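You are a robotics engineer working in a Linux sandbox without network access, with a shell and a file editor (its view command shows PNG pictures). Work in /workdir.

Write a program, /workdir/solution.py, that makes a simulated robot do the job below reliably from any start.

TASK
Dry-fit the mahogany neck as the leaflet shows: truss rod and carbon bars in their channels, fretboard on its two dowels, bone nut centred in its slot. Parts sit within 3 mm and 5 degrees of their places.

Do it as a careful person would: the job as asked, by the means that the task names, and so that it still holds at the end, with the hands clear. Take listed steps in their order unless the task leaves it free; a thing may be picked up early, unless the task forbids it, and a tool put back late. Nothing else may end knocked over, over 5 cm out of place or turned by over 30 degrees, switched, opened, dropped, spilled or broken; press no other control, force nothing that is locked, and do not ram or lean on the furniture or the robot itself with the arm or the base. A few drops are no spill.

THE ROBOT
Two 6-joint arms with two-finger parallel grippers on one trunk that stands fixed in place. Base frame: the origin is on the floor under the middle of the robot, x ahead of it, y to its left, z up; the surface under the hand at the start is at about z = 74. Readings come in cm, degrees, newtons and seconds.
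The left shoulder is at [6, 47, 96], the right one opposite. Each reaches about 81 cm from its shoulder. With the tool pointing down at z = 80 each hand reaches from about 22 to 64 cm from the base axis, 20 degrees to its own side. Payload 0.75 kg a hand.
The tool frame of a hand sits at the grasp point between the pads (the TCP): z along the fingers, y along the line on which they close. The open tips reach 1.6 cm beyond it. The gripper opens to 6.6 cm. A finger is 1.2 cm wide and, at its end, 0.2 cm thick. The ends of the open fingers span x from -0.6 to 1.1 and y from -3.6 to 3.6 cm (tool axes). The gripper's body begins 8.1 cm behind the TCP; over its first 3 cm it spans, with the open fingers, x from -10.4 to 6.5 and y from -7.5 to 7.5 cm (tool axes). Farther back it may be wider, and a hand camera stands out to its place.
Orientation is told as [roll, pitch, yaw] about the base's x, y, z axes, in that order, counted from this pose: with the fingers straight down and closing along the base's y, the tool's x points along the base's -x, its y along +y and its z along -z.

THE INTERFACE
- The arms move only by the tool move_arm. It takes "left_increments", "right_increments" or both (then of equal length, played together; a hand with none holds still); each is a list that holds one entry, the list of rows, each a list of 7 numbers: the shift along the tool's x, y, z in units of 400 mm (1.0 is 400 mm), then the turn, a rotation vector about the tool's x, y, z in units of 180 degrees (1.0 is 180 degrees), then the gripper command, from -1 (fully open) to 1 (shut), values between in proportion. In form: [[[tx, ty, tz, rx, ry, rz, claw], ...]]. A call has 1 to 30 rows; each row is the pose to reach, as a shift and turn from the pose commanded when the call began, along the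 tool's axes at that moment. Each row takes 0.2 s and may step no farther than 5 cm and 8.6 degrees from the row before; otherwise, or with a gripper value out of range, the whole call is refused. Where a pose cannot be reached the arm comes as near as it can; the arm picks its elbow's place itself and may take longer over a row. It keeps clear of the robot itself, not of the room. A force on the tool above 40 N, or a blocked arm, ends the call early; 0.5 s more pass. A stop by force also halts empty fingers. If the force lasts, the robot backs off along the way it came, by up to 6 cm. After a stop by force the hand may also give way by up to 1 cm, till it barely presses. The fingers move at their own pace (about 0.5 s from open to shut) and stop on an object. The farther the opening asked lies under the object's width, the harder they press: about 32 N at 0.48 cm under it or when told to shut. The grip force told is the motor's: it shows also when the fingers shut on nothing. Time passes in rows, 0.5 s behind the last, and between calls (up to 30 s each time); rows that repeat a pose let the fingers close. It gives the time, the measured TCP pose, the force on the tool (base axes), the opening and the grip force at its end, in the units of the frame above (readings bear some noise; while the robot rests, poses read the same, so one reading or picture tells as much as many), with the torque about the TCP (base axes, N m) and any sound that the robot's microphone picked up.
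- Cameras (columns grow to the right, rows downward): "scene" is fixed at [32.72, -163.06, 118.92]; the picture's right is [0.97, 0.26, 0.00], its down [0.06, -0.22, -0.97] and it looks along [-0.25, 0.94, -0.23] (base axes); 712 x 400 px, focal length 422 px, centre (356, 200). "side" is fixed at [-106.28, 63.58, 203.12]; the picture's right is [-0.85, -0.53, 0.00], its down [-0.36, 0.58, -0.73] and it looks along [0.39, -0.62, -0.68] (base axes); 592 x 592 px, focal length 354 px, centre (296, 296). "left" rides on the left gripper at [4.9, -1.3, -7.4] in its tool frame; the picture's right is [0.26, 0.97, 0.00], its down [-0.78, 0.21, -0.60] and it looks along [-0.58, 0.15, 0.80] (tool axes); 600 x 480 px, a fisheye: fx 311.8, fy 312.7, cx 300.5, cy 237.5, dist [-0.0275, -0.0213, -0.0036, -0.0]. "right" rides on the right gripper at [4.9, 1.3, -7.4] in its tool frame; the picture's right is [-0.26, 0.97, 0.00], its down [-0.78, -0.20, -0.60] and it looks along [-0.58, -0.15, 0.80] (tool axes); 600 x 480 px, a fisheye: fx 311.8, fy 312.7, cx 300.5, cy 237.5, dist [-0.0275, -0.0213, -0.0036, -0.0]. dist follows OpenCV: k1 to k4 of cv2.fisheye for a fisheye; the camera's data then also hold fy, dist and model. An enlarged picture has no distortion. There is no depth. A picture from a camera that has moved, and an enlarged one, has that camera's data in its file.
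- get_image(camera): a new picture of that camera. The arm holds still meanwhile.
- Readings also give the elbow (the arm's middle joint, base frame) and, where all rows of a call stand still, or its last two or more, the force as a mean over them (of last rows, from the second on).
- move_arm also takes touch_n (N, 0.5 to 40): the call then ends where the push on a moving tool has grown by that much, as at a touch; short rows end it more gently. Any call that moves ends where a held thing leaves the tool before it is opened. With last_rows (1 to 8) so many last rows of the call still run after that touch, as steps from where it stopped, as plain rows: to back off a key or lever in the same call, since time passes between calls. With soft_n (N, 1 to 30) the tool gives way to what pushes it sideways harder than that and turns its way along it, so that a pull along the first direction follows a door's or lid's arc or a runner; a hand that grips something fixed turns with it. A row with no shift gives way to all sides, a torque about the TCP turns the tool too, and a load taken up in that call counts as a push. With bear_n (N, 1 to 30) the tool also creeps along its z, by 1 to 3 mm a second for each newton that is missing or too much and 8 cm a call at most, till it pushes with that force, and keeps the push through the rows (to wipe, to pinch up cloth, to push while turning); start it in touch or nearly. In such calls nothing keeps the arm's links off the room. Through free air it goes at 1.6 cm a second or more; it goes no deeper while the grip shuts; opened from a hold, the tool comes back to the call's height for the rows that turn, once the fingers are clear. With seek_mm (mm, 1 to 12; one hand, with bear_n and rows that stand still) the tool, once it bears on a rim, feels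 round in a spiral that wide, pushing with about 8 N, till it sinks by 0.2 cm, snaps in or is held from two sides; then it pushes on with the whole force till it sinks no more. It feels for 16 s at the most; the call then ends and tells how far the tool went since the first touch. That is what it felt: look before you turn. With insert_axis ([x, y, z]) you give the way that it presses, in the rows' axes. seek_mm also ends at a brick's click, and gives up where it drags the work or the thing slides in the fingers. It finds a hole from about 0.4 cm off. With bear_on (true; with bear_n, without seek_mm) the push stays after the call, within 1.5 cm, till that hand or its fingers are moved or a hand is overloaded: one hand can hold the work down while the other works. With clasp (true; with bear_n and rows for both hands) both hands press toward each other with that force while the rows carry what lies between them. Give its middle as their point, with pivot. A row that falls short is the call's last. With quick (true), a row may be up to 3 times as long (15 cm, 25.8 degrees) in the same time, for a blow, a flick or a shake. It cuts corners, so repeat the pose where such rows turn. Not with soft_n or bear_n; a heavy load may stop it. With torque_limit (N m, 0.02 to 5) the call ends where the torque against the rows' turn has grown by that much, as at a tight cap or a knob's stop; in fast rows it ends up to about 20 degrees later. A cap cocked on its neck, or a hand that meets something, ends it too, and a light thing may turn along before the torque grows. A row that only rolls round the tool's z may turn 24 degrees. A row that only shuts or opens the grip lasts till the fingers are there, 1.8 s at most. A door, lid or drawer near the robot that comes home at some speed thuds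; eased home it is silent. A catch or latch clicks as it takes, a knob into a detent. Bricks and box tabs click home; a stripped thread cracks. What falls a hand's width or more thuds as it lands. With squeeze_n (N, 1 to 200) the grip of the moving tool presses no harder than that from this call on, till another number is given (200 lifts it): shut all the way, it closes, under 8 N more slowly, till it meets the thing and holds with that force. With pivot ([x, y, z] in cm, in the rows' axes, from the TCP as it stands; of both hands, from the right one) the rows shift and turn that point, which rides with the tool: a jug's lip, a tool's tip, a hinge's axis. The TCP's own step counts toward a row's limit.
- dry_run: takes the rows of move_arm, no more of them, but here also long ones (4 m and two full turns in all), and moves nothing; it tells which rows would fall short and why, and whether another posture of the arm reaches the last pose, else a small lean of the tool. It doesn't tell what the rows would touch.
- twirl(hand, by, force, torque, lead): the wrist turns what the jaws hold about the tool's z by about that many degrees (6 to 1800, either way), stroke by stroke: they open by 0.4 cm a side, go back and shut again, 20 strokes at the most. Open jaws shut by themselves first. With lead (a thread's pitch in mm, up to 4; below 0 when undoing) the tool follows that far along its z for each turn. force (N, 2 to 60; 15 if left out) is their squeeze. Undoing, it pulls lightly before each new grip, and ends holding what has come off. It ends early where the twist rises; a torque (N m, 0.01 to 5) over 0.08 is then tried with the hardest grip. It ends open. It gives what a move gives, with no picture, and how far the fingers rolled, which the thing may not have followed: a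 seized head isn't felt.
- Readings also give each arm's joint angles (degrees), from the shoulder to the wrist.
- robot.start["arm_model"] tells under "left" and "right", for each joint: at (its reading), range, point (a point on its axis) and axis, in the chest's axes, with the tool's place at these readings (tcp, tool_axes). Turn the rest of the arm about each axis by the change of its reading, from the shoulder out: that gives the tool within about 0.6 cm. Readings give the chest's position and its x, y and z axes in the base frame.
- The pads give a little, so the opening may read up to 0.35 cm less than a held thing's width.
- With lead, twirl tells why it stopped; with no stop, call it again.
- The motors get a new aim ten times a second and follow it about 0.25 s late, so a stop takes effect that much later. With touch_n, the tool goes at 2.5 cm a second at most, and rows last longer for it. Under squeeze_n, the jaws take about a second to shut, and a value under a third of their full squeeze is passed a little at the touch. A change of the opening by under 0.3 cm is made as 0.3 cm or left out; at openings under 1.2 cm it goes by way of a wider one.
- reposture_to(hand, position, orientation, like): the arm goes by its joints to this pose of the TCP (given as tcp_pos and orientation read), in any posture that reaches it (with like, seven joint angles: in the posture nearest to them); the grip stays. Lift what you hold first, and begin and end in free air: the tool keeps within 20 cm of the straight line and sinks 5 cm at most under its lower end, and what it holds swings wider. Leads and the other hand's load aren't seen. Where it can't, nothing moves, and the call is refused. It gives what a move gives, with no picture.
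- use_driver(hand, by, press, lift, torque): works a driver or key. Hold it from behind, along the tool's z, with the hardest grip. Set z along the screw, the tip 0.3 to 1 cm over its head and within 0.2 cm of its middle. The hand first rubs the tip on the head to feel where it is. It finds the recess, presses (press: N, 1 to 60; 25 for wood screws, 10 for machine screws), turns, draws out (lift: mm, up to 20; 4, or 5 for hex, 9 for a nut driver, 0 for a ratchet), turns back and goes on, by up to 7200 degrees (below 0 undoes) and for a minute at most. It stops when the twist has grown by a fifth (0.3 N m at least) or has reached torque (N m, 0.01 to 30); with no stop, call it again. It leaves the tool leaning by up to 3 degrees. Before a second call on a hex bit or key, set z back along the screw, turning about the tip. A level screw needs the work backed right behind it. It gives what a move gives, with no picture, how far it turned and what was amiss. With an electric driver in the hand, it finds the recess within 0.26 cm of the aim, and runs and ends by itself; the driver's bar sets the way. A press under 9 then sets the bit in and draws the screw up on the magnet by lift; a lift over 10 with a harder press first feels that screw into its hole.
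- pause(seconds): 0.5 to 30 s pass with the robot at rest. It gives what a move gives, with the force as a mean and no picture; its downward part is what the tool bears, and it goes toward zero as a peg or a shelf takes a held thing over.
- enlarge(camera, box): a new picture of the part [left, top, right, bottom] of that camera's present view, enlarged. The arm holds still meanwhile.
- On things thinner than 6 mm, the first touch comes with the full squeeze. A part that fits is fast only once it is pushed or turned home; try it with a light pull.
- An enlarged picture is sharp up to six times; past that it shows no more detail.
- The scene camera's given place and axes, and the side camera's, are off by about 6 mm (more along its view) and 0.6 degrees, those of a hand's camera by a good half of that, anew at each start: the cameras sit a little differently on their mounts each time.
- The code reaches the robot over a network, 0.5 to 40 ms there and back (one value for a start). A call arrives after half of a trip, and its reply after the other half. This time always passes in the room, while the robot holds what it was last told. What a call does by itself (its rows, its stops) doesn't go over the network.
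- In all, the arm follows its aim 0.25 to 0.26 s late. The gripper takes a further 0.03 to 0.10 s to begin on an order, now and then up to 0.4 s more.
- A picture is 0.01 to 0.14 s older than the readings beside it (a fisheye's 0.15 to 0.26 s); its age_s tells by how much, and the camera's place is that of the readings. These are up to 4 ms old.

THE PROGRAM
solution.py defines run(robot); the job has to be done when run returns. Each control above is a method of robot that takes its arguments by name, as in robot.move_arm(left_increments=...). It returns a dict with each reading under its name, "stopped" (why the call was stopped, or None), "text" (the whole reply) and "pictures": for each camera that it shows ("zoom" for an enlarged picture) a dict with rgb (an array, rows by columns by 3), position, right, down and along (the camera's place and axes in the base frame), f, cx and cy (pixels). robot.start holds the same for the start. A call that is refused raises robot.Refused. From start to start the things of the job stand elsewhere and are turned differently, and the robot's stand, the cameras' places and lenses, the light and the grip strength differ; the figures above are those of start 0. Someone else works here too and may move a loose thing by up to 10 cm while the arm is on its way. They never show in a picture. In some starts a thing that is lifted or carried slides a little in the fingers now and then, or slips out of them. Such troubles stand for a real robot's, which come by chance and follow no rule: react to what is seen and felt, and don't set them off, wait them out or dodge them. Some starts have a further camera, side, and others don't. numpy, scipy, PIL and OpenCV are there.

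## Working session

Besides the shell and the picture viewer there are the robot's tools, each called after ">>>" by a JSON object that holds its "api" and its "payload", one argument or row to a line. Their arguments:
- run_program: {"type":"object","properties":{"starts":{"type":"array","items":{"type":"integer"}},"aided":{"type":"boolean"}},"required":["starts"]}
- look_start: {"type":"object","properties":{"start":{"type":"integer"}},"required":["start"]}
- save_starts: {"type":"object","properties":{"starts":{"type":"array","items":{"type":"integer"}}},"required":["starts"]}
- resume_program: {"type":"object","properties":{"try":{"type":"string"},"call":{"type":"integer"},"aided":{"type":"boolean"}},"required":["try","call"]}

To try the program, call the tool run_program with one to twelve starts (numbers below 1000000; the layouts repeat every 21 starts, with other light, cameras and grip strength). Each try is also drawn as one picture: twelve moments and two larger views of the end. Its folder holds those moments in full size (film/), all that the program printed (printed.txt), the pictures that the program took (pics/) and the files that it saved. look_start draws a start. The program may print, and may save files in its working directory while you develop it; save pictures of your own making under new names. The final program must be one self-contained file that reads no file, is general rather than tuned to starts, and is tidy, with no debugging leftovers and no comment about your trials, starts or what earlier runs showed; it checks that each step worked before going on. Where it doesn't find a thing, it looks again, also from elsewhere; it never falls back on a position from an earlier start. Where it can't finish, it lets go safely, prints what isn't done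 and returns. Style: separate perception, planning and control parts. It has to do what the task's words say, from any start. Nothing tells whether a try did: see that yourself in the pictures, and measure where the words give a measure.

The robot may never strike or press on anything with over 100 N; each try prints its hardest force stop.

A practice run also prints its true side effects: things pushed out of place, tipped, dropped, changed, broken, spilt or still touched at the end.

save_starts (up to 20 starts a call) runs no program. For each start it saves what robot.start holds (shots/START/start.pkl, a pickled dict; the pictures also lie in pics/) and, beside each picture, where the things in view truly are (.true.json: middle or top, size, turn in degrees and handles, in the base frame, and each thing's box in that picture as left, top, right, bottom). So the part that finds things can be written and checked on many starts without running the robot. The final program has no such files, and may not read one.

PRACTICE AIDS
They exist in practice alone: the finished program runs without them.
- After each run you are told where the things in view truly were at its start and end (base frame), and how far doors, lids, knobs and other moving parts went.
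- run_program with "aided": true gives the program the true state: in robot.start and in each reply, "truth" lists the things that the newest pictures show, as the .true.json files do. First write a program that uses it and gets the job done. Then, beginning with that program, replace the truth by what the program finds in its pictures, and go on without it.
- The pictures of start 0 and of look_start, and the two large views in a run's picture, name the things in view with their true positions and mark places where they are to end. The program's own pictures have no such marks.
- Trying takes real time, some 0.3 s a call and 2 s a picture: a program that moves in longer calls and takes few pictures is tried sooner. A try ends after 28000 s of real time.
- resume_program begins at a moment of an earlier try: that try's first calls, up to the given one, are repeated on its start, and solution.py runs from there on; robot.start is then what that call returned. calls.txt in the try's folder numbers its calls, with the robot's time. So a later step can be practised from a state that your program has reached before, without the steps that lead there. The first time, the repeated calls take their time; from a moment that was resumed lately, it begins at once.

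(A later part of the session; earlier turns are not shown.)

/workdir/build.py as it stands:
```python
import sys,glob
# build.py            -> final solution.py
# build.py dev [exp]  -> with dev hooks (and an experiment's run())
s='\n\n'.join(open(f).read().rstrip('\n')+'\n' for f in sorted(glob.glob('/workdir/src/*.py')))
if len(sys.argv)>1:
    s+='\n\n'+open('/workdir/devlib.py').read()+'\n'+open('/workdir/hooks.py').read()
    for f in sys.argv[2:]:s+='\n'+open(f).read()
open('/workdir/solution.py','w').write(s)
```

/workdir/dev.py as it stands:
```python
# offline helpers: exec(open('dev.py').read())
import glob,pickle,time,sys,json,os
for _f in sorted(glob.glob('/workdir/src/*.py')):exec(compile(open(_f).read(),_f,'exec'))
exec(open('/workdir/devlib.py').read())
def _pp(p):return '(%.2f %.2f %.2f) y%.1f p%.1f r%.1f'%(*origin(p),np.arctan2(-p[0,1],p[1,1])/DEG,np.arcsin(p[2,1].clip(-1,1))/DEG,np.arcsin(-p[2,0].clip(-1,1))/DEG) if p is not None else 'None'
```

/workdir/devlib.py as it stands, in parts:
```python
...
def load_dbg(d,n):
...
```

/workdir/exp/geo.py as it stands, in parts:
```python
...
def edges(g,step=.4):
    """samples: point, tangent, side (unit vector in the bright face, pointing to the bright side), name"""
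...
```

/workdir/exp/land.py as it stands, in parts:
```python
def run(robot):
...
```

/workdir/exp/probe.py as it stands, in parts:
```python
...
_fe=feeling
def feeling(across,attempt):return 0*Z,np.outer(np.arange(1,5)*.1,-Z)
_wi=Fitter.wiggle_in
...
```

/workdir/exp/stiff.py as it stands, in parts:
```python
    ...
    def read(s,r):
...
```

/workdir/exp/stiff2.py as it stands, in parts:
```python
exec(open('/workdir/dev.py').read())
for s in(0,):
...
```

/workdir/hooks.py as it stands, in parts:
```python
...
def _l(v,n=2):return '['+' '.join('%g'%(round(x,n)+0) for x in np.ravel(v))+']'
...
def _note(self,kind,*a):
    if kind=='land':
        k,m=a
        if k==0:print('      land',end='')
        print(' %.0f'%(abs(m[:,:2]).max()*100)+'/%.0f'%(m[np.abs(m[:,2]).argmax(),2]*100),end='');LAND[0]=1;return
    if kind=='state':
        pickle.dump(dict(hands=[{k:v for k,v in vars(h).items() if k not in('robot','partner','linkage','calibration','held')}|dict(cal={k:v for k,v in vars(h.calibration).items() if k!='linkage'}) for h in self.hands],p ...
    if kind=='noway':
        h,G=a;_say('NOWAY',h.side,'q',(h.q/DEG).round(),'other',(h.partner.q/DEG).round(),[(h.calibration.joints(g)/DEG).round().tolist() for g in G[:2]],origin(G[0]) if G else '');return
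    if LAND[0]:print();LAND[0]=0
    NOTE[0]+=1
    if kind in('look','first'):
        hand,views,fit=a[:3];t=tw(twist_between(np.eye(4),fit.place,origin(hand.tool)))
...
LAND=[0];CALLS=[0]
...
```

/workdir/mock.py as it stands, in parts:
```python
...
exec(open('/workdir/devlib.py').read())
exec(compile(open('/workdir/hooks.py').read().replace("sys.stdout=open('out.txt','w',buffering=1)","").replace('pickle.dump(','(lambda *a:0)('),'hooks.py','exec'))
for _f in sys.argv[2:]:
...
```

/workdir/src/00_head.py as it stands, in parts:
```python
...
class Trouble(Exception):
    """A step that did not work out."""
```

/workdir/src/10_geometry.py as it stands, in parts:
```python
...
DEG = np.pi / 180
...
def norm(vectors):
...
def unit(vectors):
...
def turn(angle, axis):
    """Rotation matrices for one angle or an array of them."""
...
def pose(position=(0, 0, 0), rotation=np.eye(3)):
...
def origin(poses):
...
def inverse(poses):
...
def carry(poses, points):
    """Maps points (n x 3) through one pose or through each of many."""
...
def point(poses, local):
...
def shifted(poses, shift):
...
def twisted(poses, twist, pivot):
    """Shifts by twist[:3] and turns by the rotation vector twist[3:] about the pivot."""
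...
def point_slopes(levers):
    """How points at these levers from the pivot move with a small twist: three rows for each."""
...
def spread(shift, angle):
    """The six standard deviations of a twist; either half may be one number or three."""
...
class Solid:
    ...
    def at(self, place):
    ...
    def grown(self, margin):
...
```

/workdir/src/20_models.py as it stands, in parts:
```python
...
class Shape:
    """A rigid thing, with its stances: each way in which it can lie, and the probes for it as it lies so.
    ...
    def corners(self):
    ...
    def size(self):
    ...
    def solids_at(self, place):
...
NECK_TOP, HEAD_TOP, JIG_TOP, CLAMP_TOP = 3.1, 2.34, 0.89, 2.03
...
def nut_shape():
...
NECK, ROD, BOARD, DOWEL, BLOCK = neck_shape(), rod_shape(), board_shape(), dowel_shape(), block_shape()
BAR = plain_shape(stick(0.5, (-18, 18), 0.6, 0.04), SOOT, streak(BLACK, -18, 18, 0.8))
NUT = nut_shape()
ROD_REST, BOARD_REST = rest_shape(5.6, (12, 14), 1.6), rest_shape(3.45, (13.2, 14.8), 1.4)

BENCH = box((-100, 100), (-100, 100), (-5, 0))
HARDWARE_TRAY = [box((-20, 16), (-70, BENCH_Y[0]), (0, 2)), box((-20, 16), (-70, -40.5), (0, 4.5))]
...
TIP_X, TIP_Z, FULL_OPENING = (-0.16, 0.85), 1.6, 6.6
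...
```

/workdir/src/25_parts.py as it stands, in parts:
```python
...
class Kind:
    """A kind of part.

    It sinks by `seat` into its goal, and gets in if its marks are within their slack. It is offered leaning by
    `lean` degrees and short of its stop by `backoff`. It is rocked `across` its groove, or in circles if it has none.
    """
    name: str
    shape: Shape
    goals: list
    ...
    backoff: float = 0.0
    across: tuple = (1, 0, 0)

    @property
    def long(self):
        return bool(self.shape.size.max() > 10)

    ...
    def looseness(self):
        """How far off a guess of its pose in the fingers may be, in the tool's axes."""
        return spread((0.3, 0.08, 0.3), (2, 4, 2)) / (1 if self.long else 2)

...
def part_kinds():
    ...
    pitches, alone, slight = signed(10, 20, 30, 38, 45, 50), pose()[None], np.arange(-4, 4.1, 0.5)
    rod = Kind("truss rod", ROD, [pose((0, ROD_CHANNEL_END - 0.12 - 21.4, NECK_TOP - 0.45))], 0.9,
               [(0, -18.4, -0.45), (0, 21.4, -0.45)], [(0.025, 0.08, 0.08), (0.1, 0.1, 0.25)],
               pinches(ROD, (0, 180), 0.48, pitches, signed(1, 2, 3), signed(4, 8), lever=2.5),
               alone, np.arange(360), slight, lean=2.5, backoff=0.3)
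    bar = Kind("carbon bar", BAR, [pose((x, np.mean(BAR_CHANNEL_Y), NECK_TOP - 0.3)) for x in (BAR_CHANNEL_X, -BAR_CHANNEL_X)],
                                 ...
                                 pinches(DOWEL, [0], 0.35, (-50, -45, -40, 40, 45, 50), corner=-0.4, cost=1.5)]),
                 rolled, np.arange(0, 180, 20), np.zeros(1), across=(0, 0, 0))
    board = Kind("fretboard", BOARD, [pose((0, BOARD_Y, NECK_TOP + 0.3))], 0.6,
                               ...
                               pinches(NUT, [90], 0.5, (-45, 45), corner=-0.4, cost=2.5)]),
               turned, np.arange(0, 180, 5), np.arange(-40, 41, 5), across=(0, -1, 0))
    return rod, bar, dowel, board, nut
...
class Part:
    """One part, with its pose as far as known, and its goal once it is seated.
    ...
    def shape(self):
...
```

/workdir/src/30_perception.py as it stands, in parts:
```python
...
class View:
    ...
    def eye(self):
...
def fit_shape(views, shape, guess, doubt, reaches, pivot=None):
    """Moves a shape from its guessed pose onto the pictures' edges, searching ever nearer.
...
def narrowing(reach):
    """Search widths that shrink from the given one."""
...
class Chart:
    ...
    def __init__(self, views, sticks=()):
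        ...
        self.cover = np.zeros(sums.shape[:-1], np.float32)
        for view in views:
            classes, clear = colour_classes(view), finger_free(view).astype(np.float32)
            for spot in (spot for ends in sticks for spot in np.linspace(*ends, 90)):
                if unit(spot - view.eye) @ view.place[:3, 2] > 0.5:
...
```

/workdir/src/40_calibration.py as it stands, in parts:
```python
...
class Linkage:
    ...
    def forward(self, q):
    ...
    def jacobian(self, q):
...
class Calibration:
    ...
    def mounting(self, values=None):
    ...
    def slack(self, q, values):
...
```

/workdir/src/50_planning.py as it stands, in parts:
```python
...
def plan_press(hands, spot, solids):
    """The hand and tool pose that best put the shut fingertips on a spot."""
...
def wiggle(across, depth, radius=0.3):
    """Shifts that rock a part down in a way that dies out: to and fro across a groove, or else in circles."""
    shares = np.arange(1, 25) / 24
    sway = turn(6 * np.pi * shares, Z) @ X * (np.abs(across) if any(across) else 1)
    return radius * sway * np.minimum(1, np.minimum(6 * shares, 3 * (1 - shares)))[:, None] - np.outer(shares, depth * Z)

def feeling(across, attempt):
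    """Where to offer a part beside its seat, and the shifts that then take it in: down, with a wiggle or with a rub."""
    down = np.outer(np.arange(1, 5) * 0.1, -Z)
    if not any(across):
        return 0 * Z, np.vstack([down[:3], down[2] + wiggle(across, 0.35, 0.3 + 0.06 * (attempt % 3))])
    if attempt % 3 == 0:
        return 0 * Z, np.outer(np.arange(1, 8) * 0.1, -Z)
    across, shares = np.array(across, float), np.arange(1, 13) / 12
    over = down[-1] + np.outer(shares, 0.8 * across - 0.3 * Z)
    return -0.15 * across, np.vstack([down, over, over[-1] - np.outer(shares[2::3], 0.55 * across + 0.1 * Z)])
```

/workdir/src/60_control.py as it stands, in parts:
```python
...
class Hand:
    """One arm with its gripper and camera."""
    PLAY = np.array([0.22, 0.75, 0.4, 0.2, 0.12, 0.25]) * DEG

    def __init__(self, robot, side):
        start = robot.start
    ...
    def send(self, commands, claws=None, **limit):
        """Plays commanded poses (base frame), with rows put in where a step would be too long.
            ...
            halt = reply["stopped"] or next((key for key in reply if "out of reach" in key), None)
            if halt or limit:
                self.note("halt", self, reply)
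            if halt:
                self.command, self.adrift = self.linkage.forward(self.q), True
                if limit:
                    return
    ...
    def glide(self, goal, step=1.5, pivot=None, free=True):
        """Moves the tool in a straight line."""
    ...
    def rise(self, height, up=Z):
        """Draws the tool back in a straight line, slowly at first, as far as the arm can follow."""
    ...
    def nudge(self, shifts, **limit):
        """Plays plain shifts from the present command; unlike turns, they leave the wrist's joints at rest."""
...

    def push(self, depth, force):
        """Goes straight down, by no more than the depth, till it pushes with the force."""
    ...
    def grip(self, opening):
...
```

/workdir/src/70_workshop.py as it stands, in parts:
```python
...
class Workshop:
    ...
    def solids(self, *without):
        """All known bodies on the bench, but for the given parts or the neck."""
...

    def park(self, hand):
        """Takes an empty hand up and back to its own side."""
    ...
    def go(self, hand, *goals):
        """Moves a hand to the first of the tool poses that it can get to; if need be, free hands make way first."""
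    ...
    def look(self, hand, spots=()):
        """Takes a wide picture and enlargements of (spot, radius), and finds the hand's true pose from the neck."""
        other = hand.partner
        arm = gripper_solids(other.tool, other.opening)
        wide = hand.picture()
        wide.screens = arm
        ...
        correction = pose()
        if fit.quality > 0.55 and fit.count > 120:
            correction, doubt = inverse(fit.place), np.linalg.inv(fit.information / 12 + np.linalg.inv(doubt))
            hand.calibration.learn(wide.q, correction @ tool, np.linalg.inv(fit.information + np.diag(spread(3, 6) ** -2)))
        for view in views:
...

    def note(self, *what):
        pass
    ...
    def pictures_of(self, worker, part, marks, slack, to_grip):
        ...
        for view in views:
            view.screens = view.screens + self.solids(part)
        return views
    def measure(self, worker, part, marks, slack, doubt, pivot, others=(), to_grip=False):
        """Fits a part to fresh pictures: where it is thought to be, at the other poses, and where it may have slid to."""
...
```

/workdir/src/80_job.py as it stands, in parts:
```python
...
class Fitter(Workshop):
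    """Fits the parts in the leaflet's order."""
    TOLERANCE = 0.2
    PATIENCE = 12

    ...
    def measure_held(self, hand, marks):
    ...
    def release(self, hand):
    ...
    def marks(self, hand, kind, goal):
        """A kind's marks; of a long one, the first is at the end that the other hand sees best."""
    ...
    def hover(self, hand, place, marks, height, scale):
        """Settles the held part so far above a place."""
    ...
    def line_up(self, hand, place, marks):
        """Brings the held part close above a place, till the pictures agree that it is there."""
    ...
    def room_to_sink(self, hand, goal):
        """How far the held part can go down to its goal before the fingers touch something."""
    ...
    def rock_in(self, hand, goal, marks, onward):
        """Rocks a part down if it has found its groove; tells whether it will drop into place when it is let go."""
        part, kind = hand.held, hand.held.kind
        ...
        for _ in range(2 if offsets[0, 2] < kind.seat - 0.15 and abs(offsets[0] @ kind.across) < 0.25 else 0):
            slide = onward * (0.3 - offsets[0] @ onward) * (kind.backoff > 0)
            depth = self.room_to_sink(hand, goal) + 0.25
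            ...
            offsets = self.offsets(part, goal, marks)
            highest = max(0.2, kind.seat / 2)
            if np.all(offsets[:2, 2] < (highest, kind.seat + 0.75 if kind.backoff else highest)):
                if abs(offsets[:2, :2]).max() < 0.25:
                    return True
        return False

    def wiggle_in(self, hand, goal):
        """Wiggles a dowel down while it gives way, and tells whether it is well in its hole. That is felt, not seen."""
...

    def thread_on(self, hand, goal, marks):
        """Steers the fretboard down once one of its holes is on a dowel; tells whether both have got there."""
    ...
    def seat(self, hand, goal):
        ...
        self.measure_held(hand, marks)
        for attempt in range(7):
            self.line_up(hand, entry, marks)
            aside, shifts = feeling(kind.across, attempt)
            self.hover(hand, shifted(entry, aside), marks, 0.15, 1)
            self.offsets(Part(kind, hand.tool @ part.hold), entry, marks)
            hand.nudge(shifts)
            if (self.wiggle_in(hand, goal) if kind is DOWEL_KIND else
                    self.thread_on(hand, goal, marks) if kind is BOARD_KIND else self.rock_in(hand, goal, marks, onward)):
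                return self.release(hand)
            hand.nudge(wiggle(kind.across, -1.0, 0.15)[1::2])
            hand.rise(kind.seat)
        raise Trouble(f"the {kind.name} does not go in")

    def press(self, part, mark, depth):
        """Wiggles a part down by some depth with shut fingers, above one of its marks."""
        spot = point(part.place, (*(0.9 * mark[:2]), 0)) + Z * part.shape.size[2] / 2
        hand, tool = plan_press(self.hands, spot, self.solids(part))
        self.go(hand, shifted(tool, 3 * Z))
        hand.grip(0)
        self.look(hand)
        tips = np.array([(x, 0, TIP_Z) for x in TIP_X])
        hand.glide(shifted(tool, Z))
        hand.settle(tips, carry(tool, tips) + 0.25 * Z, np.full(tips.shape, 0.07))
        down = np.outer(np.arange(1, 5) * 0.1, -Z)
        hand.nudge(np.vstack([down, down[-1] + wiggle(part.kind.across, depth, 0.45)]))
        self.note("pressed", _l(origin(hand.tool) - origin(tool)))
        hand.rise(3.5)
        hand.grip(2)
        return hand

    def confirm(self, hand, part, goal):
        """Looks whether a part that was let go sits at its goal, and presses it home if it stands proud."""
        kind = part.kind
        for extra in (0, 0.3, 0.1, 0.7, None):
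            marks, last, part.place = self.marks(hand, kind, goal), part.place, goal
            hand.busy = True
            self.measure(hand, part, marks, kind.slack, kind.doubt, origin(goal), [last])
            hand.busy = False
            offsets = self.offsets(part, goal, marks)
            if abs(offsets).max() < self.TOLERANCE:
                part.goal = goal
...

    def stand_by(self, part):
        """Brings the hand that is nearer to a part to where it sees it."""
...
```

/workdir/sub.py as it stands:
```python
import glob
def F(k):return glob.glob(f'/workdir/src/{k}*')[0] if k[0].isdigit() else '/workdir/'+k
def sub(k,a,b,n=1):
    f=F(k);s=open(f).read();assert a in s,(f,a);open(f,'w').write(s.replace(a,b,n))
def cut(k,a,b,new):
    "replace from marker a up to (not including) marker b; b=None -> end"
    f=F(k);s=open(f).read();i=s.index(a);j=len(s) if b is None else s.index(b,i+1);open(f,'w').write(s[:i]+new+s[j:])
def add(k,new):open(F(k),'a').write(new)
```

```bash
cd /workdir; grep -n "def load_dbg" -A14 devlib.py; cat > exp/sunk.py <<'EOF'
exec(open('/workdir/dev.py').read())
for run,ns in(('027_start10',(74,119)),('027_start3',(74,81,88,138,145,179,186,193)),('027_start13',(74,104,134))):
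  for n in ns:
    V,p,k,S=load_dbg(run,n);goal=min(k.goals,key=lambda g:norm(origin(g)-origin(p)))
    base=[list(v.screens) for v in V];out=[]
    for g,fz in((-.09,0),(-.09,1)):
        for v,b in zip(V,base):v.screens=[s.grown(g) if len(s.corners)==8 and np.allclose(s.corners,NECK.solids[1].corners) else s for s in b]
        for guess in(goal,p):
            f=fit_shape(V,k.shape,guess,spread((.05,.3,.3),(1,1,.15)) if fz else k.doubt,narrowing(.5))
            out.append('%.2f/%d m%d %s'%(f.support,f.count,f.merit,(carry(f.place,k.marks)-carry(goal,k.marks))[:,::2].round(2).ravel().tolist()+[round(f.place[1,3]-goal[1,3],2).item()]))
    print(run[4:],n,' | '.join(out).replace(',',''))
EOF
python3 exp/sunk.py
```

```text
57:def load_dbg(d,n):
58-    S=pickle.load(open(glob.glob(f'/workdir/runs/{d}*/dbg/{n:03d}.pkl')[0],'rb'));V=[]
59-    for e in S['views']:
60-        v=View(e['picture']);vars(v).update(e);v.fingers=[Solid(c) for c in e['fingers']];v.screens=[_solid(*s) for s in e['screens']];V.append(v)
61-    return V,S['place'],[k for k in KINDS if k.name==S['kind']][0],S
start10 74 0.99/98 m118 [0.06 -0.07 0.04 -0.05 0.12] | 0.99/98 m118 [0.06 -0.07 0.04 -0.05 0.12] | 0.98/95 m115 [0.05 -0.06 0.03 -0.05 0.12] | 0.98/95 m115 [0.05 -0.06 0.03 -0.05 0.12]
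start10 119 0.98/96 m115 [0.08 -0.06 0.05 -0.06 0.1] | 0.98/96 m115 [0.08 -0.06 0.05 -0.06 0.1] | 0.99/98 m122 [0.04 -0.06 0.04 -0.05 0.12] | 0.99/98 m122 [0.04 -0.06 0.04 -0.05 0.12]
start3 74 0.96/301 m232 [0.02 -0.07 0.04 0.03 0.2] | 0.92/304 m220 [0.02 -0.06 0.05 0.02 0.2] | 0.97/307 m240 [0.01 -0.06 0.03 0.03 0.21] | 0.91/304 m216 [0.01 -0.06 0.06 0.03 0.22]
start3 81 0.94/121 m142 [0.11 -0.1 0.02 -0.03 0.06] | 0.87/271 m214 [0.02 -0.06 0.03 -0.03 0.07] | 0.98/121 m146 [0.06 -0.1 0.02 -0.03 0.07] | 0.94/31 m84 [0.03 -0.1 0.07 -0.05 0.06]
start3 88 0.98/177 m167 [0.07 -0.05 0.03 -0.0 0.14] | 0.98/177 m168 [0.09 -0.05 0.03 -0.0 0.13] | 0.98/177 m167 [0.0 -0.0 0.03 -0.0 0.14] | 0.98/176 m167 [0.04 -0.03 0.03 0.0 0.14]
start3 138 0.91/275 m207 [0.05 0.01 0.04 -0.02 0.09] | 0.89/280 m187 [0.04 0.34 0.06 -0.05 0.11] | 0.88/275 m198 [0.04 0.0 0.03 -0.03 0.1] | 0.88/280 m185 [0.03 0.32 0.05 -0.03 0.11]
start3 145 0.97/253 m240 [0.04 0.01 0.04 -0.03 0.1] | 0.95/253 m235 [0.06 0.01 0.03 0.03 0.09] | 0.94/254 m234 [0.03 0.0 0.03 -0.02 0.1] | 0.95/253 m234 [0.06 0.01 0.03 -0.02 0.1]
start3 179 0.96/259 m224 [0.05 -0.04 0.04 -0.02 -0.07] | 0.88/304 m219 [-0.04 0.82 0.04 -0.05 -0.04] | 0.99/259 m229 [0.04 -0.04 0.05 -0.03 -0.08] | 0.90/303 m223 [-0.04 0.82 0.04 -0.05 -0.04]
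start3 186 0.92/266 m198 [-0.0 0.07 -0.01 0.04 0.21] | 0.97/270 m215 [0.01 0.08 -0.0 0.08 0.21] | 0.97/267 m212 [0.0 0.06 -0.01 0.06 0.19] | 0.97/271 m229 [0.02 0.05 -0.01 0.04 0.18]
start3 193 0.98/319 m298 [0.01 -0.03 -0.01 0.06 -0.04] | 0.98/320 m294 [0.01 -0.02 -0.0 0.08 -0.02] | 0.99/319 m300 [0.01 -0.02 -0.0 0.08 -0.02] | 0.97/320 m293 [0.03 -0.02 0.0 0.08 -0.03]
start13 74 0.94/240 m189 [0.02 -0.03 0.01 -0.02 0.12] | 0.95/240 m189 [0.02 -0.02 0.02 -0.03 0.12] | 0.94/240 m189 [0.01 -0.04 0.02 -0.03 0.12] | 0.95/240 m193 [0.01 -0.03 0.02 -0.03 0.12]
start13 104 0.89/272 m226 [-0.01 0.05 -0.01 0.03 0.04] | 0.89/273 m215 [-0.02 0.05 -0.01 0.02 0.02] | 0.89/274 m215 [-0.02 0.06 -0.01 0.0 0.07] | 0.91/274 m222 [-0.02 0.06 -0.01 0.02 0.05]
start13 134 0.98/274 m243 [0.01 0.06 0.04 -0.02 0.05] | 0.96/274 m237 [-0.0 0.08 0.04 -0.02 0.06] | 0.97/274 m245 [-0.0 0.06 0.03 -0.01 0.05] | 0.96/274 m233 [0.0 0.07 0.04 -0.01 0.05]
```

```bash
cd /workdir; cat > exp/play.py <<'EOF'
exec(open('/workdir/dev.py').read())
E=NECK.edges;jig=E['point'][:,2]<CLAMP_TOP+.05
BARE=Shape(NECK.solids,E[~jig|(abs(E['tangent']@Y)>.7)],fuzz=.001);JIG=Shape(NECK.solids,E[jig|(abs(E['tangent']@Y)>.7)],fuzz=.001)
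for run,ns in(('027_start3',(74,145,193,244,253,263,268,275,290,295,310,330,427)),('027_start13',(74,134))):
  for n in ns:
    V,p,k,S=load_dbg(run,n);out=[]
    for v in V:
        v.screens=[s for s in v.screens if not any(s.corners.shape==t.corners.shape and np.allclose(s.corners,t.corners) for t in NECK.solids)]+[s.grown(.06) for s in k.shape.solids_at(p)];v.doubt=np.zeros((6,6))
    G={}
    for v in V:G.setdefault(tuple(v.eye.round(-0).tolist()),[]).append(v)
    for e,W in G.items():
        r=[]
        for sh in(BARE,JIG):
            f=fit_shape(W,sh,pose(),spread(.2,.3),(.25,.15,.1,.06),W[0].eye);r.append('%.2f(%d %.1f)'%(point(f.place,origin(p))[1]-p[1,3],f.cross_count,f.cross_support))
        out.append(' '.join(r))
    print(run[4:],n,k.name[:5],' | '.join(out))
EOF
python3 exp/play.py
```

```text
start3 74 truss -0.03(67 0.8) 0.03(10 0.9) | -0.02(85 1.0) -0.05(30 0.9) | -0.02(95 1.0) 0.01(32 0.9)
start3 145 carbo -0.00(34 0.9) 0.00(45 0.8) | 0.00(37 0.9) 0.00(18 1.0) | -0.02(60 1.0) -0.05(42 0.9)
start3 193 carbo 0.01(35 1.0) -0.00(22 1.0) | -0.03(65 1.0) -0.05(39 0.9) | 0.01(50 1.0) -0.05(42 0.9)
start3 244 fretb -0.02(3 1.0) -0.03(3 1.0) | 0.00(22 1.0) -0.07(1 1.0) | 0.02(14 0.9) -0.04(2 1.0)
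start3 253 fretb -0.00(0 0.0) -0.05(8 1.0) | 0.07(58 0.9) 0.04(16 1.0) | 0.06(47 1.0) 0.06(5 1.0)
start3 263 fretb -0.01(0 0.0) -0.03(15 1.0) | 0.08(58 1.0) -0.01(39 0.9) | 0.09(40 1.0) -0.01(20 0.8)
start3 268 fretb -0.02(0 0.0) -0.01(16 1.0) | -0.00(40 1.0) -0.12(20 0.7) | 0.00(66 1.0) -0.09(40 0.9)
start3 275 fretb 0.01(0 0.0) 0.00(39 0.9) | 0.00(74 1.0) -0.22(34 0.8) | 0.01(44 1.0) -0.06(22 1.0)
start3 290 nut -0.00(24 1.0) -0.08(6 1.0) | -0.03(70 1.0) 0.01(4 0.8) | 0.04(48 1.0) 0.02(23 0.9)
start3 295 nut -0.00(79 0.9) -0.03(6 0.0) | 0.03(50 0.7) 0.05(25 0.8) | 0.01(56 0.7) -0.04(4 0.2)
start3 310 nut -0.00(24 0.9) -0.07(6 0.5) | -0.01(64 0.8) -0.04(4 0.2) | 0.04(64 0.9) 0.00(18 0.5)
start3 330 nut -0.00(49 0.8) -0.09(6 1.0) | 0.05(71 0.9) 0.01(4 0.2) | 0.05(66 0.8) 0.02(18 0.5)
start3 427 nut -0.00(23 1.0) -0.08(6 1.0) | -0.06(70 0.8) -0.05(4 0.2) | -0.00(48 1.0) 0.01(23 0.9)
start13 74 truss -0.03(101 0.8) 0.03(10 0.9) | 0.00(69 1.0) -0.02(30 0.8) | -0.03(84 0.9) 0.06(8 1.0)
start13 134 carbo -0.02(54 0.8) 0.02(16 0.9) | 0.00(44 1.0) 0.01(26 0.9) | 0.02(45 1.0) -0.01(30 0.9)
```

```bash
cd /workdir; cat > exp/tilt.py <<'EOF'
exec(open('/workdir/dev.py').read())
for run,ns in(('028_start10',(55,59,79,83,88,93,98,103,109,116)),):
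  for n in ns:
    V,p,k,S=load_dbg(run,n);g=S['guess'];out=[]
    w=V[0];F=np.mean([f.at(w.place).corners.mean(0) for f in w.fingers[:2]],0)-np.mean([f.at(w.place).corners.mean(0) for f in w.fingers[2:4]],0)
    y=unit(F*(1,1,0));R=np.array([np.cross(y,Z),y,Z]).T;T=np.kron(np.eye(2),R);piv=point(g,(0,0,.55))
    for a,st in((2,[0]),(6,[0]),(12,[0]),(4,[0,8,-8,16,-16,25,-25])):
        f=max((fit_shape(V,k.shape,twisted(g,np.r_[0,0,0,y*s*DEG],piv),T@np.diag(spread((.15,.04,.15),(1,a,1))**2)@T.T,narrowing(.5),piv) for s in st),key=lambda f:f.merit)
        out.append('%.2f/%d m%d t%.0f %s'%(f.support,f.count,f.merit,np.arccos(abs(f.place[2,2]))/DEG,point(f.place,(0,0,-.9)).round(2)))
    print(n,' | '.join(out))
EOF
python3 exp/tilt.py; grep "measure dowel" runs/028_start10/out.txt | sed 's/.*T/T/' | tr '\n' ' '
```

```text
55 0.83/63 m130 t1 [  0.75 -28.98   4.38] | 0.83/63 m130 t2 [  0.75 -28.97   4.38] | 0.83/63 m130 t1 [  0.75 -28.97   4.38] | 0.83/64 m131 t3 [  0.76 -28.95   4.39]
59 0.67/69 m86 t0 [  1.2  -29.08   3.78] | 0.67/69 m86 t0 [  1.19 -29.08   3.78] | 0.67/69 m86 t0 [  1.2  -29.08   3.78] | 0.68/69 m91 t3 [  1.21 -29.04   3.81]
79 0.80/105 m161 t1 [ 1.32 13.4   4.31] | 0.80/105 m161 t1 [ 1.32 13.4   4.32] | 0.80/105 m161 t1 [ 1.32 13.41  4.32] | 0.85/106 m182 t4 [ 1.31 13.42  4.31]
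83 0.95/102 m187 t1 [ 1.07 13.28  3.61] | 0.95/102 m187 t1 [ 1.07 13.28  3.61] | 0.95/102 m187 t1 [ 1.07 13.28  3.61] | 0.91/104 m191 t4 [ 1.09 13.26  3.63]
88 0.77/84 m137 t5 [ 1.37 13.25  3.37] | 0.81/81 m138 t10 [ 1.4  13.22  3.35] | 0.80/81 m133 t11 [ 1.41 13.22  3.35] | 0.82/82 m139 t11 [ 1.4  13.22  3.35]
93 0.68/87 m120 t3 [ 1.3  13.3   3.63] | 0.78/80 m128 t10 [ 1.35 13.26  3.62] | 0.84/80 m148 t14 [ 1.36 13.25  3.62] | 0.82/80 m151 t15 [ 1.36 13.25  3.61]
98 0.78/89 m130 t3 [ 1.37 13.27  3.39] | 0.85/88 m141 t11 [ 1.4  13.24  3.39] | 0.86/87 m146 t11 [ 1.4  13.23  3.39] | 0.91/89 m157 t14 [ 1.41 13.22  3.4 ]
103 0.75/91 m141 t3 [ 1.28 13.23  3.55] | 0.83/86 m142 t11 [ 1.31 13.2   3.55] | 0.92/87 m160 t17 [ 1.32 13.17  3.55] | 0.93/86 m164 t18 [ 1.33 13.16  3.55]
109 0.39/46 m49 t0 [ 1.23 13.17  1.4 ] | 0.48/44 m66 t3 [ 1.18 13.22  1.39] | 0.52/42 m63 t8 [ 1.08 13.34  1.43] | 0.52/42 m67 t9 [ 1.09 13.33  1.41]
116 0.09/66 m-35 t0 [ 1.25 13.16  1.9 ] | 0.09/66 m-35 t1 [ 1.23 13.15  1.9 ] | 0.25/60 m7 t5 [ 1.19 13.16  1.74] | 0.38/50 m26 t25 [ 0.62 12.81  1.63]
T[-6.2 7.5 0.9] y48 t0 T[0.8 -29 5.3] y-71 t1 T[1.2 -29.1 4.7] y-71 t1 T[1.3 -29.2 2.8] y-75 t4 T[-12 31.8 0.9] y241 t0 T[1.3 13.4 5.2] y-39 t1 T[1.1 13.3 4.5] y-39 t1 T[1.3 13.4 4.2] y-38 t11 T[1.3 13.4 4.4] y-37 t15 T[1.3 13.4 4.3] y-37 t12 T[1.2 13.3 4.4] y-37 t19 T[11.3 16.1 0.3] y125 t90 T[11.3 16.2 0.3] y125 t90 
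```

```bash
cd /workdir; cp -r src src_bak_031; cat > /tmp/e.py <<'EOF'
import sys;sys.path.insert(0,'/workdir')
from sub import *
# ---- models / parts
sub('20','NUT = nut_shape()\n','''NUT = nut_shape()
BARE_NECK = Shape(NECK.solids, NECK.edges[(NECK.edges["point"][:, 2] > CLAMP_TOP) | (abs(NECK.edges["tangent"] @ Y) > 0.7)],
                  fuzz=NECK.fuzz)
''')
sub('25','''    It sinks by `seat` into its goal, and gets in if its marks are within their slack. It is offered leaning by
    `lean` degrees and short of its stop by `backoff`. It is rocked `across` its groove, or in circles if it has none.
''','''    It sinks by `seat` into its goal, and gets in if its marks are within their slack. It is offered leaning by
    `lean` degrees and short of its stop by `backoff`. It is rocked `across` its groove, or in circles if it has none.
    It is pushed with up to `firmness` newtons, and counts as seated within its tolerance.
''')
sub('25','''    across: tuple = (1, 0, 0)
''','''    across: tuple = (1, 0, 0)
    firmness: float = 16.0
    tolerance: float = 0.3
''')
sub('25','return spread((0.3, 0.08, 0.3), (2, 4, 2)) / (1 if self.long else 2)','return spread((0.3, 0.08, 0.3), (2, 4, 2)) if self.long else spread((0.15, 0.04, 0.15), (1, 10, 1))')
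sub('25','ROD_CHANNEL_END - 0.12 - 21.4','ROD_CHANNEL_END - 21.4')
sub('25','alone, np.arange(360), slight, lean=2.5, backoff=0.3)','alone, np.arange(360), slight, lean=2.5, backoff=0.4, tolerance=0.25)')
sub('25','rolled, np.arange(0, 180, 20), np.zeros(1), across=(0, 0, 0))','rolled, np.arange(0, 180, 20), np.zeros(1), across=(0, 0, 0), firmness=32)')
sub('25','np.arange(-40, 41, 5), across=(0, -1, 0))','np.arange(-40, 41, 5), across=(0, 1, 0), firmness=4, tolerance=0.2)')
# ---- planning
cut('50','def feeling(',None,'''def feeling(across, attempt):
    """Where to offer a long part beside its seat, and the shifts that then take it in: down, with a wiggle or with a rub."""
    down = np.outer(np.arange(1, 5) * 0.1, -Z)
    if not any(across):
        return 0 * Z, np.vstack([down[:3], down[2] + wiggle(across, 0.35, 0.3 + 0.06 * (attempt % 3))])
    if attempt % 3 == 0:
        return 0 * Z, np.outer(np.arange(1, 8) * 0.1, -Z)
    across, shares = np.array(across, float), np.arange(1, 13) / 12
    over = down[-1] + np.outer(shares, 0.8 * across - 0.3 * Z)
    return -0.15 * across, np.vstack([down, over, over[-1] - np.outer(shares[2::3], 0.55 * across + 0.1 * Z)])


def scatter(across, attempt):
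    """Where to offer a small part beside its seat: at first right on it, then a little off in ever new directions."""
    return 0.07 * min(1, attempt / 2) * (turn(2.4 * attempt, Z) @ Y) * (across if any(across) else 1)
''')
sub('50',"(np.abs(across) if any(across) else 1)","(across if any(across) else 1)")
sub('50',"sway = turn(6 * np.pi * shares, Z) @ X * ","sway = (turn(6 * np.pi * shares, Z) @ X) * ")
# ---- control
sub('60','''    PLAY = np.array([0.22, 0.75, 0.4, 0.2, 0.12, 0.25]) * DEG
''','''    PLAY = np.array([0.22, 0.75, 0.4, 0.2, 0.12, 0.25]) * DEG
    STIFFNESS = np.array([10, 28, 23, 3, 11, 2]) * 1000.0
''')
sub('60','''    """One arm with its gripper and camera."""''','''    """One arm with its gripper and camera. Each joint has some play from friction, and a stiffness in N cm."""''')
cut('60','    def push(','    def note(','''    def slide(self, shift):
        """Nudges the tool on till it has truly moved by a small shift."""
        goal, way = origin(self.tool) + shift, unit(shift)
        for _ in range(6):
            rest = (goal - origin(self.tool)) @ way
            if rest < 0.06:
                return
            self.nudge(np.outer((0.5, 1), min(rest, 0.25) * way))

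    def push(self, depth, force):
        """Goes straight down, by no more than the depth, till it pushes with the force."""
        self.nudge(np.outer(np.linspace(0, depth, 26)[1:], -Z), touch_n=force)

    def sink(self, spot, depth, across, most, gate=0.0):
        """Wiggles a spot of the tool down from free air by a depth, and returns how far it got.

        While it sticks, the push grows up to the most, but only once it has sunk past the gate. Soft joints would turn
        a plain shift into a slanting push, so each one is led by as much as it gives under a straight one.
        """
        axes, linkage = self.calibration.mounting()[:3, :3], self.linkage
        lever = (spot - origin(self.tool)) @ axes
        give = linkage.jacobian(self.q).T @ np.r_[-Z, np.cross(lever, -Z)] / self.STIFFNESS
        local, aim, force = point(inverse(self.tool), spot), self.command, 0.0
        self.nudge(np.outer(np.arange(1, 6) * 0.1, -Z))
        sunk = spot[2] - point(self.tool, local)[2]
        while sunk < depth - 0.1 and force <= (most if sunk > gate else 3):
            loaded = linkage.forward(linkage.inverse(shifted(aim, -sunk * Z)) + force * give)
            self.send(shifted(loaded, wiggle(across, min(0.3, depth - sunk + 0.05)) @ axes), touch_n=40)
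            before, sunk = sunk, spot[2] - point(self.tool, local)[2]
            self.note("sank", force, point(self.tool, local) - spot)
            force += (sunk < before + 0.06) * (3 + 0.3 * force)
        self.send([shifted(aim, -sunk * Z)] * 2)
        return sunk

    def settle(self, marks, targets, slack, up=Z, tries=36, first=1):
        """Lands again and again in the same way, correcting its aim ever less, till points of the tool meet their targets."""
        back = self.calibration.mounting()[:3, :3].T
        aside = back.T @ np.cross(Z, unit(origin(self.command) - self.linkage.shoulder))
        path = np.array([rise * up - off * aside for rise, off in
                         ((1.2, 0.1), (2.4, 0.6), (2.4, 0.6), (1.6, 0.3), (0.8, 0), (0.4, 0), (0.2, 0), (0, 0))])
        for attempt in range(tries):
            tool = self.tool
            misses = (targets - carry(tool, marks)) / slack
            self.note("land", attempt, misses * slack)
            if attempt >= first and abs(misses).max() < 1 + 0.07 * attempt:
                return
            slopes = point_slopes(carry(tool, marks) - origin(tool)) / np.ravel(slack)[:, None]
            damping = np.diag(spread(1.0, 0.25) ** -2)
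            twist = np.linalg.solve(slopes.T @ slopes + damping, slopes.T @ misses.ravel())
            twist *= 1 if attempt < 2 or abs(misses * slack).max() > 0.7 else max(0.3, 1 / attempt)
            aim = twisted(self.command, (twist.reshape(2, 3) @ back.T).ravel(), origin(self.command))
            self.send(shifted(aim, path @ back.T))
        raise Trouble(f"the {self.side} hand does not come to its place")

''')
sub('60','''            if halt or limit:
                self.note("halt", self, reply)
            if halt:
''','''            if halt:
                self.note("halt", self, reply)
''')
# ---- workshop
sub('70','''    def park(self, hand):''','''    def screens(self, kind, part=None):
        """All that may hide a part. A long one that lies flush in its channel still shows its upper edges."""
        return self.solids(NECK, part) + [solid.grown(-0.13 * kind.long) for solid in NECK.solids]

    def park(self, hand):''')
sub('70','''        if fit.quality > 0.55 and fit.count > 120:
''','''        if fit.quality > 0.55 and fit.count > 120:
            fit = fit_shape(views, BARE_NECK, fit.place, spread(0.15, 0.3), narrowing(0.15), origin(tool))
''')
sub('70','''            for view in views:
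                view.screens = solids
''','''            for view in views:
                view.screens = self.screens(kind)
''')
sub('70','view.screens = view.screens + self.solids(part)','view.screens = view.screens + self.screens(kind, part)')
sub('70','''        """Takes a wide picture and enlargements of (spot, radius), and finds the hand's true pose from the neck."""''','''        """Takes a wide picture and enlargements of (spot, radius), and finds the hand's true pose from the neck.

        The last fit leaves out the jig's cross edges, since the neck has some play along it.
        """''')
# ---- job
sub('80','    TOLERANCE = 0.2\n','')
sub('80','onward * (0.3 - offsets[0] @ onward) * (kind.backoff > 0)','onward * (0.22 - offsets[0] @ onward)')
sub('80','''            highest = max(0.2, kind.seat / 2)
            if np.all(offsets[:2, 2] < (highest, kind.seat + 0.75 if kind.backoff else highest)):
                if abs(offsets[:2, :2]).max() < 0.25:
                    return True
''','''            if np.all(offsets[:, 2] < (kind.seat / 2, kind.seat + 0.75)) and abs(offsets[:, :2]).max() < 0.25:
                return True
''')
sub('80','"""Rocks a part down if it has found its groove;','"""Rocks a rod or bar down if it has found its groove;')
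cut('80','    def wiggle_in(','    def thread_on(','''    def push_in(self, hand, goal, marks):
        """Pushes a small part down from above its seat, and tells whether it is well in. For a dowel, that is felt."""
        part, kind = hand.held, hand.held.kind
        part.place = hand.tool @ part.hold
        foot = point(part.place, (0, 0, marks[0, 2]))
        above = origin(part.place)[2] - origin(goal)[2] - kind.seat
        inside = hand.sink(foot, self.room_to_sink(hand, goal), kind.across, kind.firmness, above + 0.2) - above
        self.note("inside", round(inside, 2))
        if kind is DOWEL_KIND:
            return inside > 0.45
        for _ in range(3 if inside > 0.04 else 0):
            self.measure_held(hand, marks)
            offsets = self.offsets(part, goal, marks)
            if offsets[:2, 2].mean() > kind.seat - 0.08 or abs(offsets[:2, 1]).max() > 0.15:
                return False
            if abs(offsets[0, 0]) < 0.12:
                return True
            hand.slide(-offsets[0, 0] * X)
        return False

''')
cut('80','        for attempt in range(7):\n            self.line_up','    def stand_by','''        for attempt in range(7):
            self.line_up(hand, entry, marks)
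            if kind.long:
                aside, shifts = feeling(kind.across, attempt)
                self.hover(hand, shifted(entry, aside), marks, 0.15, 1)
                self.offsets(Part(kind, hand.tool @ part.hold), entry, marks)
                hand.nudge(shifts)
                done = self.thread_on(hand, goal, marks) if kind is BOARD_KIND else self.rock_in(hand, goal, marks, onward)
            else:
                self.hover(hand, shifted(entry, scatter(kind.across, attempt)), marks, 0.2, 1)
                self.offsets(Part(kind, hand.tool @ part.hold), entry, marks)
                done = self.push_in(hand, goal, marks)
            if done:
                return self.release(hand)
            hand.nudge(wiggle(kind.across, -1.0, 0.15)[1::2])
            hand.rise(kind.seat)
        raise Trouble(f"the {kind.name} does not go in")

    def press(self, part, mark, depth, slide):
        """Puts shut fingers on a part above one of its marks, presses it down by some depth, and slides it."""
        spot = point(part.place, (*(0.9 * mark[:2]), 0)) + Z * part.shape.size[2] / 2
        hand, tool = plan_press(self.hands, spot, self.solids(part))
        self.go(hand, shifted(tool, 3 * Z))
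        hand.grip(0)
        self.look(hand)
        tips = np.array([(x, 0, TIP_Z) for x in TIP_X])
        hand.glide(shifted(tool, Z))
        hand.settle(tips, carry(tool, tips) + 0.25 * Z, np.tile((0.06, 0.06, 0.12), (2, 1)))
        touch = point(hand.tool @ inverse(tool), spot)
        hand.sink(touch, touch[2] - spot[2] + depth + 0.05, part.kind.across, part.kind.firmness)
        if slide.any():
            hand.nudge([-0.15 * Z, -0.3 * Z])
            hand.slide(slide)
        hand.rise(3.5)
        hand.grip(2)
        return hand

    def confirm(self, hand, part, goal):
        """Looks whether a part that was let go sits at its goal; presses it home if it stands proud or has slid."""
        kind, along = part.kind, goal[:3, 1] * (part.kind is not DOWEL_KIND)
        for extra in (0, 0.1, 0.2, 0.3, None):
            marks, last, part.place = self.marks(hand, kind, goal), part.place, goal
            hand.busy = True
            self.measure(hand, part, marks, kind.slack, kind.doubt, origin(goal), [last])
            hand.busy = False
            offsets = self.offsets(part, goal, marks)
            heights, slid = offsets[:, 2], offsets.mean(axis=0) @ along
            if heights.min() < -0.3 or abs(offsets - slid * along)[:, :2].max() > 0.45 or abs(slid) > 1.5:
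                break
            if heights.max() < 0.18 and abs(offsets[:, :2]).max() < kind.tolerance:
                part.goal = goal
                return
            if extra is not None:
                slide = -slid * along * (abs(slid) > 0.15)
                hand = self.press(part, marks[heights[:2].argmax()], max(0, heights[:2].max()) + extra, slide)
        raise Trouble(f"the {kind.name} is not seated")

''')
sub('hooks.py',"    if kind=='state':","""    if kind=='sank':print('   sank %.0fN%s'%(a[0],_l(a[1])),end='');LAND[0]=1;return
    if kind=='state':""")
EOF
python3 /tmp/e.py; cat mock.py | head -120
```

```text
# offline logic test: python3 mock.py START [exp file]   (ideal arms, truth instead of fits, no contact)
import sys,os,glob,pickle,json,time
ST=int(sys.argv[1]);D=f'/tmp/mock/x_start{ST}';os.makedirs(D,exist_ok=True);os.chdir(D)
for _f in sorted(glob.glob('/workdir/src/*.py')):exec(compile(open(_f).read(),_f,'exec'))
exec(open('/workdir/devlib.py').read())
exec(compile(open('/workdir/hooks.py').read().replace("sys.stdout=open('out.txt','w',buffering=1)","").replace('pickle.dump(','(lambda *a:0)('),'hooks.py','exec'))
for _f in sys.argv[2:]:
    if _f.endswith('.py'):exec(compile(open('/workdir/'+_f).read(),_f,'exec'))
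LAY=json.load(open('/workdir/exp/layouts.json'))[str(ST%21)]
NK=pose((*LAY['neck'],74));BACK=inverse(NK)
class Refused(Exception):pass
class Robot:
    Refused=Refused
    def __init__(s):
        s.start=pickle.load(open(f'/workdir/shots/{ST%21}/start.pkl','rb'));s.calls=0;s.t=0;s.pics=0
        s.H={k:Hand(s,k) for k in('left','right')};s.cmd={k:h.command for k,h in s.H.items()};s.w={k:6.6 for k in s.H};s.held={}
        s.things=[[k,np.array(p)] for k in KINDS for p in LAY[k.name]]
    def tool(s,k):return BACK@s.cmd[k]
    def reply(s):
        r=dict(stopped=None)
        for k,h in s.H.items():
            q=h.linkage.inverse(s.cmd[k]);a=np.zeros(7);a[JOINTS]=q/DEG*h.linkage.signs;c=h.linkage.forward(q)
            r|={k+'_joint angles':a,k+'_tcp_pos':origin(c),k+'_orientation':Rotation.from_matrix(c[:3,:3]@np.diag([-1.,1,-1])).as_euler('xyz',degrees=True),k+'_grip_width':s.w[k],k+'_grasp_force':30.*(k in s.held),k+'_ft_force':[0,0,0]}
            if norm(origin(c)-origin(s.cmd[k]))>.3:r['out of reach']=1
        return r
    def move_arm(s,**kw):
        s.calls+=1
        for k in s.H:
            if k+'_increments' not in kw:continue
            rows=np.array(kw[k+'_increments'][0]);s.t+=len(rows)*.2+.5;r=rows[-1];assert len(rows)<=30
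            s.cmd[k]=s.cmd[k]@pose(r[:3]*40,turn(1.,r[3:6]*np.pi));w=3.3*(1-r[6]);T=s.tool(k)
            if k in s.held:
                th,hold,wd=s.held[k];th[1]=T@hold
                for g in th[0].goals:
                    g=min((g@y for y in th[0].symmetries),key=lambda p:norm(twist_between(p,th[1],origin(p))*[1,1,1,3,3,3]))
                    o=carry(th[1],th[0].marks)-carry(g,th[0].marks)
                    if abs(o[:,:2]).max()<1 and o[:,2].min()<th[0].seat-.1:th[1]=shifted(g,Z*max(0,o[:,2].min()))
                if w>wd:
                    del s.held[k]
                    for g in th[0].goals:
                        if norm(origin(g)-origin(th[1]))<1.5:th[1]=min((g@y for y in th[0].symmetries),key=lambda p:norm(twist_between(p,th[1],origin(p))))
            elif w<s.w[k]:
                for th in s.things:
                    pts=carry(inverse(th[1])@T,[(x,y,z) for x in np.linspace(*TIP_X,5) for y in np.arange(-3.3,3.3,.05) for z in(1.55,1.3)])
                    ins=th[0].shape.solids[0].distance(pts)<0
                    if ins.any():
                        y=carry(inverse(T)@th[1],pts[ins])[:,1];wd=np.ptp(y)+.05
                        if wd>w and abs(y).max()<s.w[k]/2+.05:
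                            th[1]=shifted(th[1],-T[:3,1]*(y.max()+y.min())/2);s.held[k]=th,inverse(T)@th[1],wd-.1
            s.w[k]=s.held[k][2] if k in s.held else w
        return s.reply()
    def reposture_to(s,hand,position,orientation,**kw):
        s.cmd[hand]=pose(position,Rotation.from_euler('xyz',orientation,degrees=True).as_matrix()@np.diag([-1.,1,-1]));return s.reply()
    def pic(s,k,zoom):
        s.pics+=1;c=s.cmd[k]@s.H[k].told_mount;p=dict(s.start['pictures'][k],position=origin(c),right=c[:3,0],down=c[:3,1],along=c[:3,2]);return p
    def get_image(s,camera):return dict(pictures={camera:s.pic(camera,0)})
    def enlarge(s,camera,box):return dict(pictures=dict(zoom=s.pic(camera,1)))
Hand.PLAY=Hand.PLAY*0
R=Robot()
def fit_shape(views,shape,guess,doubt,reaches,pivot=None):
    if shape is NECK:return Fit(pose(),np.eye(6)*1e5,1,500,1,50)
    c=[p@y for k,p in R.things if k.shape is shape for y in k.symmetries]
    p=min(c,key=lambda p:norm(twist_between(guess,p,origin(guess))*[1,1,1,3,3,3]));ok=float(norm(origin(p)-origin(guess))<2.5)
    return Fit(p if ok else guess,np.eye(6)*1e4,ok,300,ok,20)
def search_neck(view,guess,*a):return guess
def _stock(self,*a,**k):
    for h in self.hands:
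        if not h.calibration.tools:
            h.bias*=0;h.calibration=Calibration(h.linkage,BACK);h.calibration.learn(h.q,BACK@h.linkage.forward(h.q),np.eye(6)*1e-6);self.park(h)
    self.leaflet=leaflet_solid(np.array(LAY['leaflet']))
    self.stands={BLOCK:np.array(LAY['block']),ROD_REST:np.array(LAY['rod rest']),BOARD_REST:np.array(LAY['board rest'])}
    for k in KINDS:
        free=[p for kk,p in R.things if kk is k and not any(q.goal is not None and norm(origin(q.goal)-origin(p))<.5 for q in self.parts)]
        for part,p in zip([q for q in self.parts if q.kind is k and q.goal is None],free):part.place=p
Workshop.take_stock=_stock
if 'quiet' in sys.argv:
    _n0=_note
    def _note(self,kind,*a):
        if kind not in('look','land','measure','offsets','sunk','gripped','found'):_n0(self,kind,*a)
    Workshop.note=_note;Hand.note=_note
_run(R)
print('MOCK',ST,'calls',R.calls,'pics',R.pics,'t %.0f'%R.t,'seated',[int(any(norm(origin(g)-origin(p))<.01 for g in k.goals)) for k,p in R.things])
```

```bash
cd /workdir; sed -i 's/    if shape is NECK:return Fit/    if shape in(NECK,BARE_NECK):return Fit/' mock.py; for s in 0 1 2 3 4 5 6 7 8 9 10 11 12 13 14 15 16 17 18 19 20; do echo $s; done | xargs -P 2 -I{} sh -c 'timeout 280 python3 mock.py {} quiet > /tmp/mock_{}.txt 2>&1' ; for s in $(seq 0 20); do grep -E "Setb|Error|MOCK" /tmp/mock_$s.txt | sort | uniq -c | cut -c5-120 | tr '\n' ' '; echo; done
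```

```text
  1 MOCK 0 calls 295 pics 257 t 694 seated [1, 1, 1, 1, 1, 1, 1] 
  1 MOCK 1 calls 333 pics 284 t 783 seated [1, 1, 1, 1, 1, 1, 1] 
  1 MOCK 2 calls 282 pics 258 t 668 seated [1, 1, 1, 1, 1, 1, 1] 
  1 MOCK 3 calls 292 pics 265 t 691 seated [1, 1, 1, 1, 1, 1, 1] 
  1 MOCK 4 calls 210 pics 194 t 483 seated [1, 1, 1, 1, 1, 0, 0]   3 Setback: the fretboard is out of reach. 
  1 MOCK 5 calls 330 pics 289 t 755 seated [1, 1, 1, 1, 1, 1, 1] 
  1 MOCK 6 calls 235 pics 195 t 568 seated [1, 1, 1, 1, 1, 0, 0]   3 Setback: the fretboard is out of reach. 
  1 MOCK 7 calls 216 pics 197 t 514 seated [1, 1, 1, 1, 1, 0, 0]   3 Setback: the fretboard is out of reach. 
  1 MOCK 8 calls 304 pics 259 t 728 seated [1, 1, 1, 1, 1, 1, 1] 
  1 MOCK 9 calls 321 pics 270 t 763 seated [1, 1, 1, 1, 1, 1, 1] 
  1 MOCK 10 calls 297 pics 257 t 710 seated [1, 1, 1, 1, 1, 1, 1] 
  1 MOCK 11 calls 177 pics 169 t 387 seated [1, 1, 1, 1, 0, 0, 0]   3 Setback: the dowel is out of reach. 
  1 MOCK 12 calls 323 pics 267 t 786 seated [1, 1, 1, 1, 1, 1, 1] 
  1 MOCK 13 calls 289 pics 256 t 695 seated [1, 1, 1, 1, 1, 1, 1] 
  1 MOCK 14 calls 327 pics 269 t 807 seated [1, 1, 1, 1, 1, 1, 1] 
  1 MOCK 15 calls 309 pics 275 t 714 seated [1, 1, 1, 1, 1, 1, 1] 
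  1 MOCK 16 calls 278 pics 249 t 633 seated [1, 1, 1, 1, 1, 1, 0]   3 Setback: the nut is out of reach. 
  1 MOCK 17 calls 305 pics 278 t 721 seated [1, 1, 1, 1, 1, 1, 1] 
  1 MOCK 18 calls 294 pics 256 t 700 seated [1, 1, 1, 1, 1, 1, 1] 
  1 MOCK 19 calls 283 pics 257 t 661 seated [1, 1, 1, 1, 1, 1, 1] 
  1 MOCK 20 calls 292 pics 257 t 697 seated [1, 1, 1, 1, 1, 1, 1] 
```

```bash
cd /workdir; python3 build.py dev; cat > brief.sh <<'EOF'
#!/bin/bash
# brief.sh run start : one line per step
grep -E "plan|OFFS|Setb|HALT|NOWAY|gripped|None|Trace|Error|END|seated|Not fit|inside|sank" runs/$1_start$2/out.txt | sed -E 's/^\[ *([0-9]+) c([0-9]+) [0-9]+s\] OFFSETS/ o\1/; s/^\[.*\] gripped/ g/; s/^\[.*\] inside/ in/; s/^ +(land[^s]*)?sank/ s/; s/ +sank//g; s/ tip \[.* q / q /; s/0\./\./g' | cut -c1-${3:-230} | awk '/^ [ogis]/{printf "%s",$0;next}{printf "\n%s\n",$0}' | grep -v '^$'
EOF
```

```text
(no output)
```

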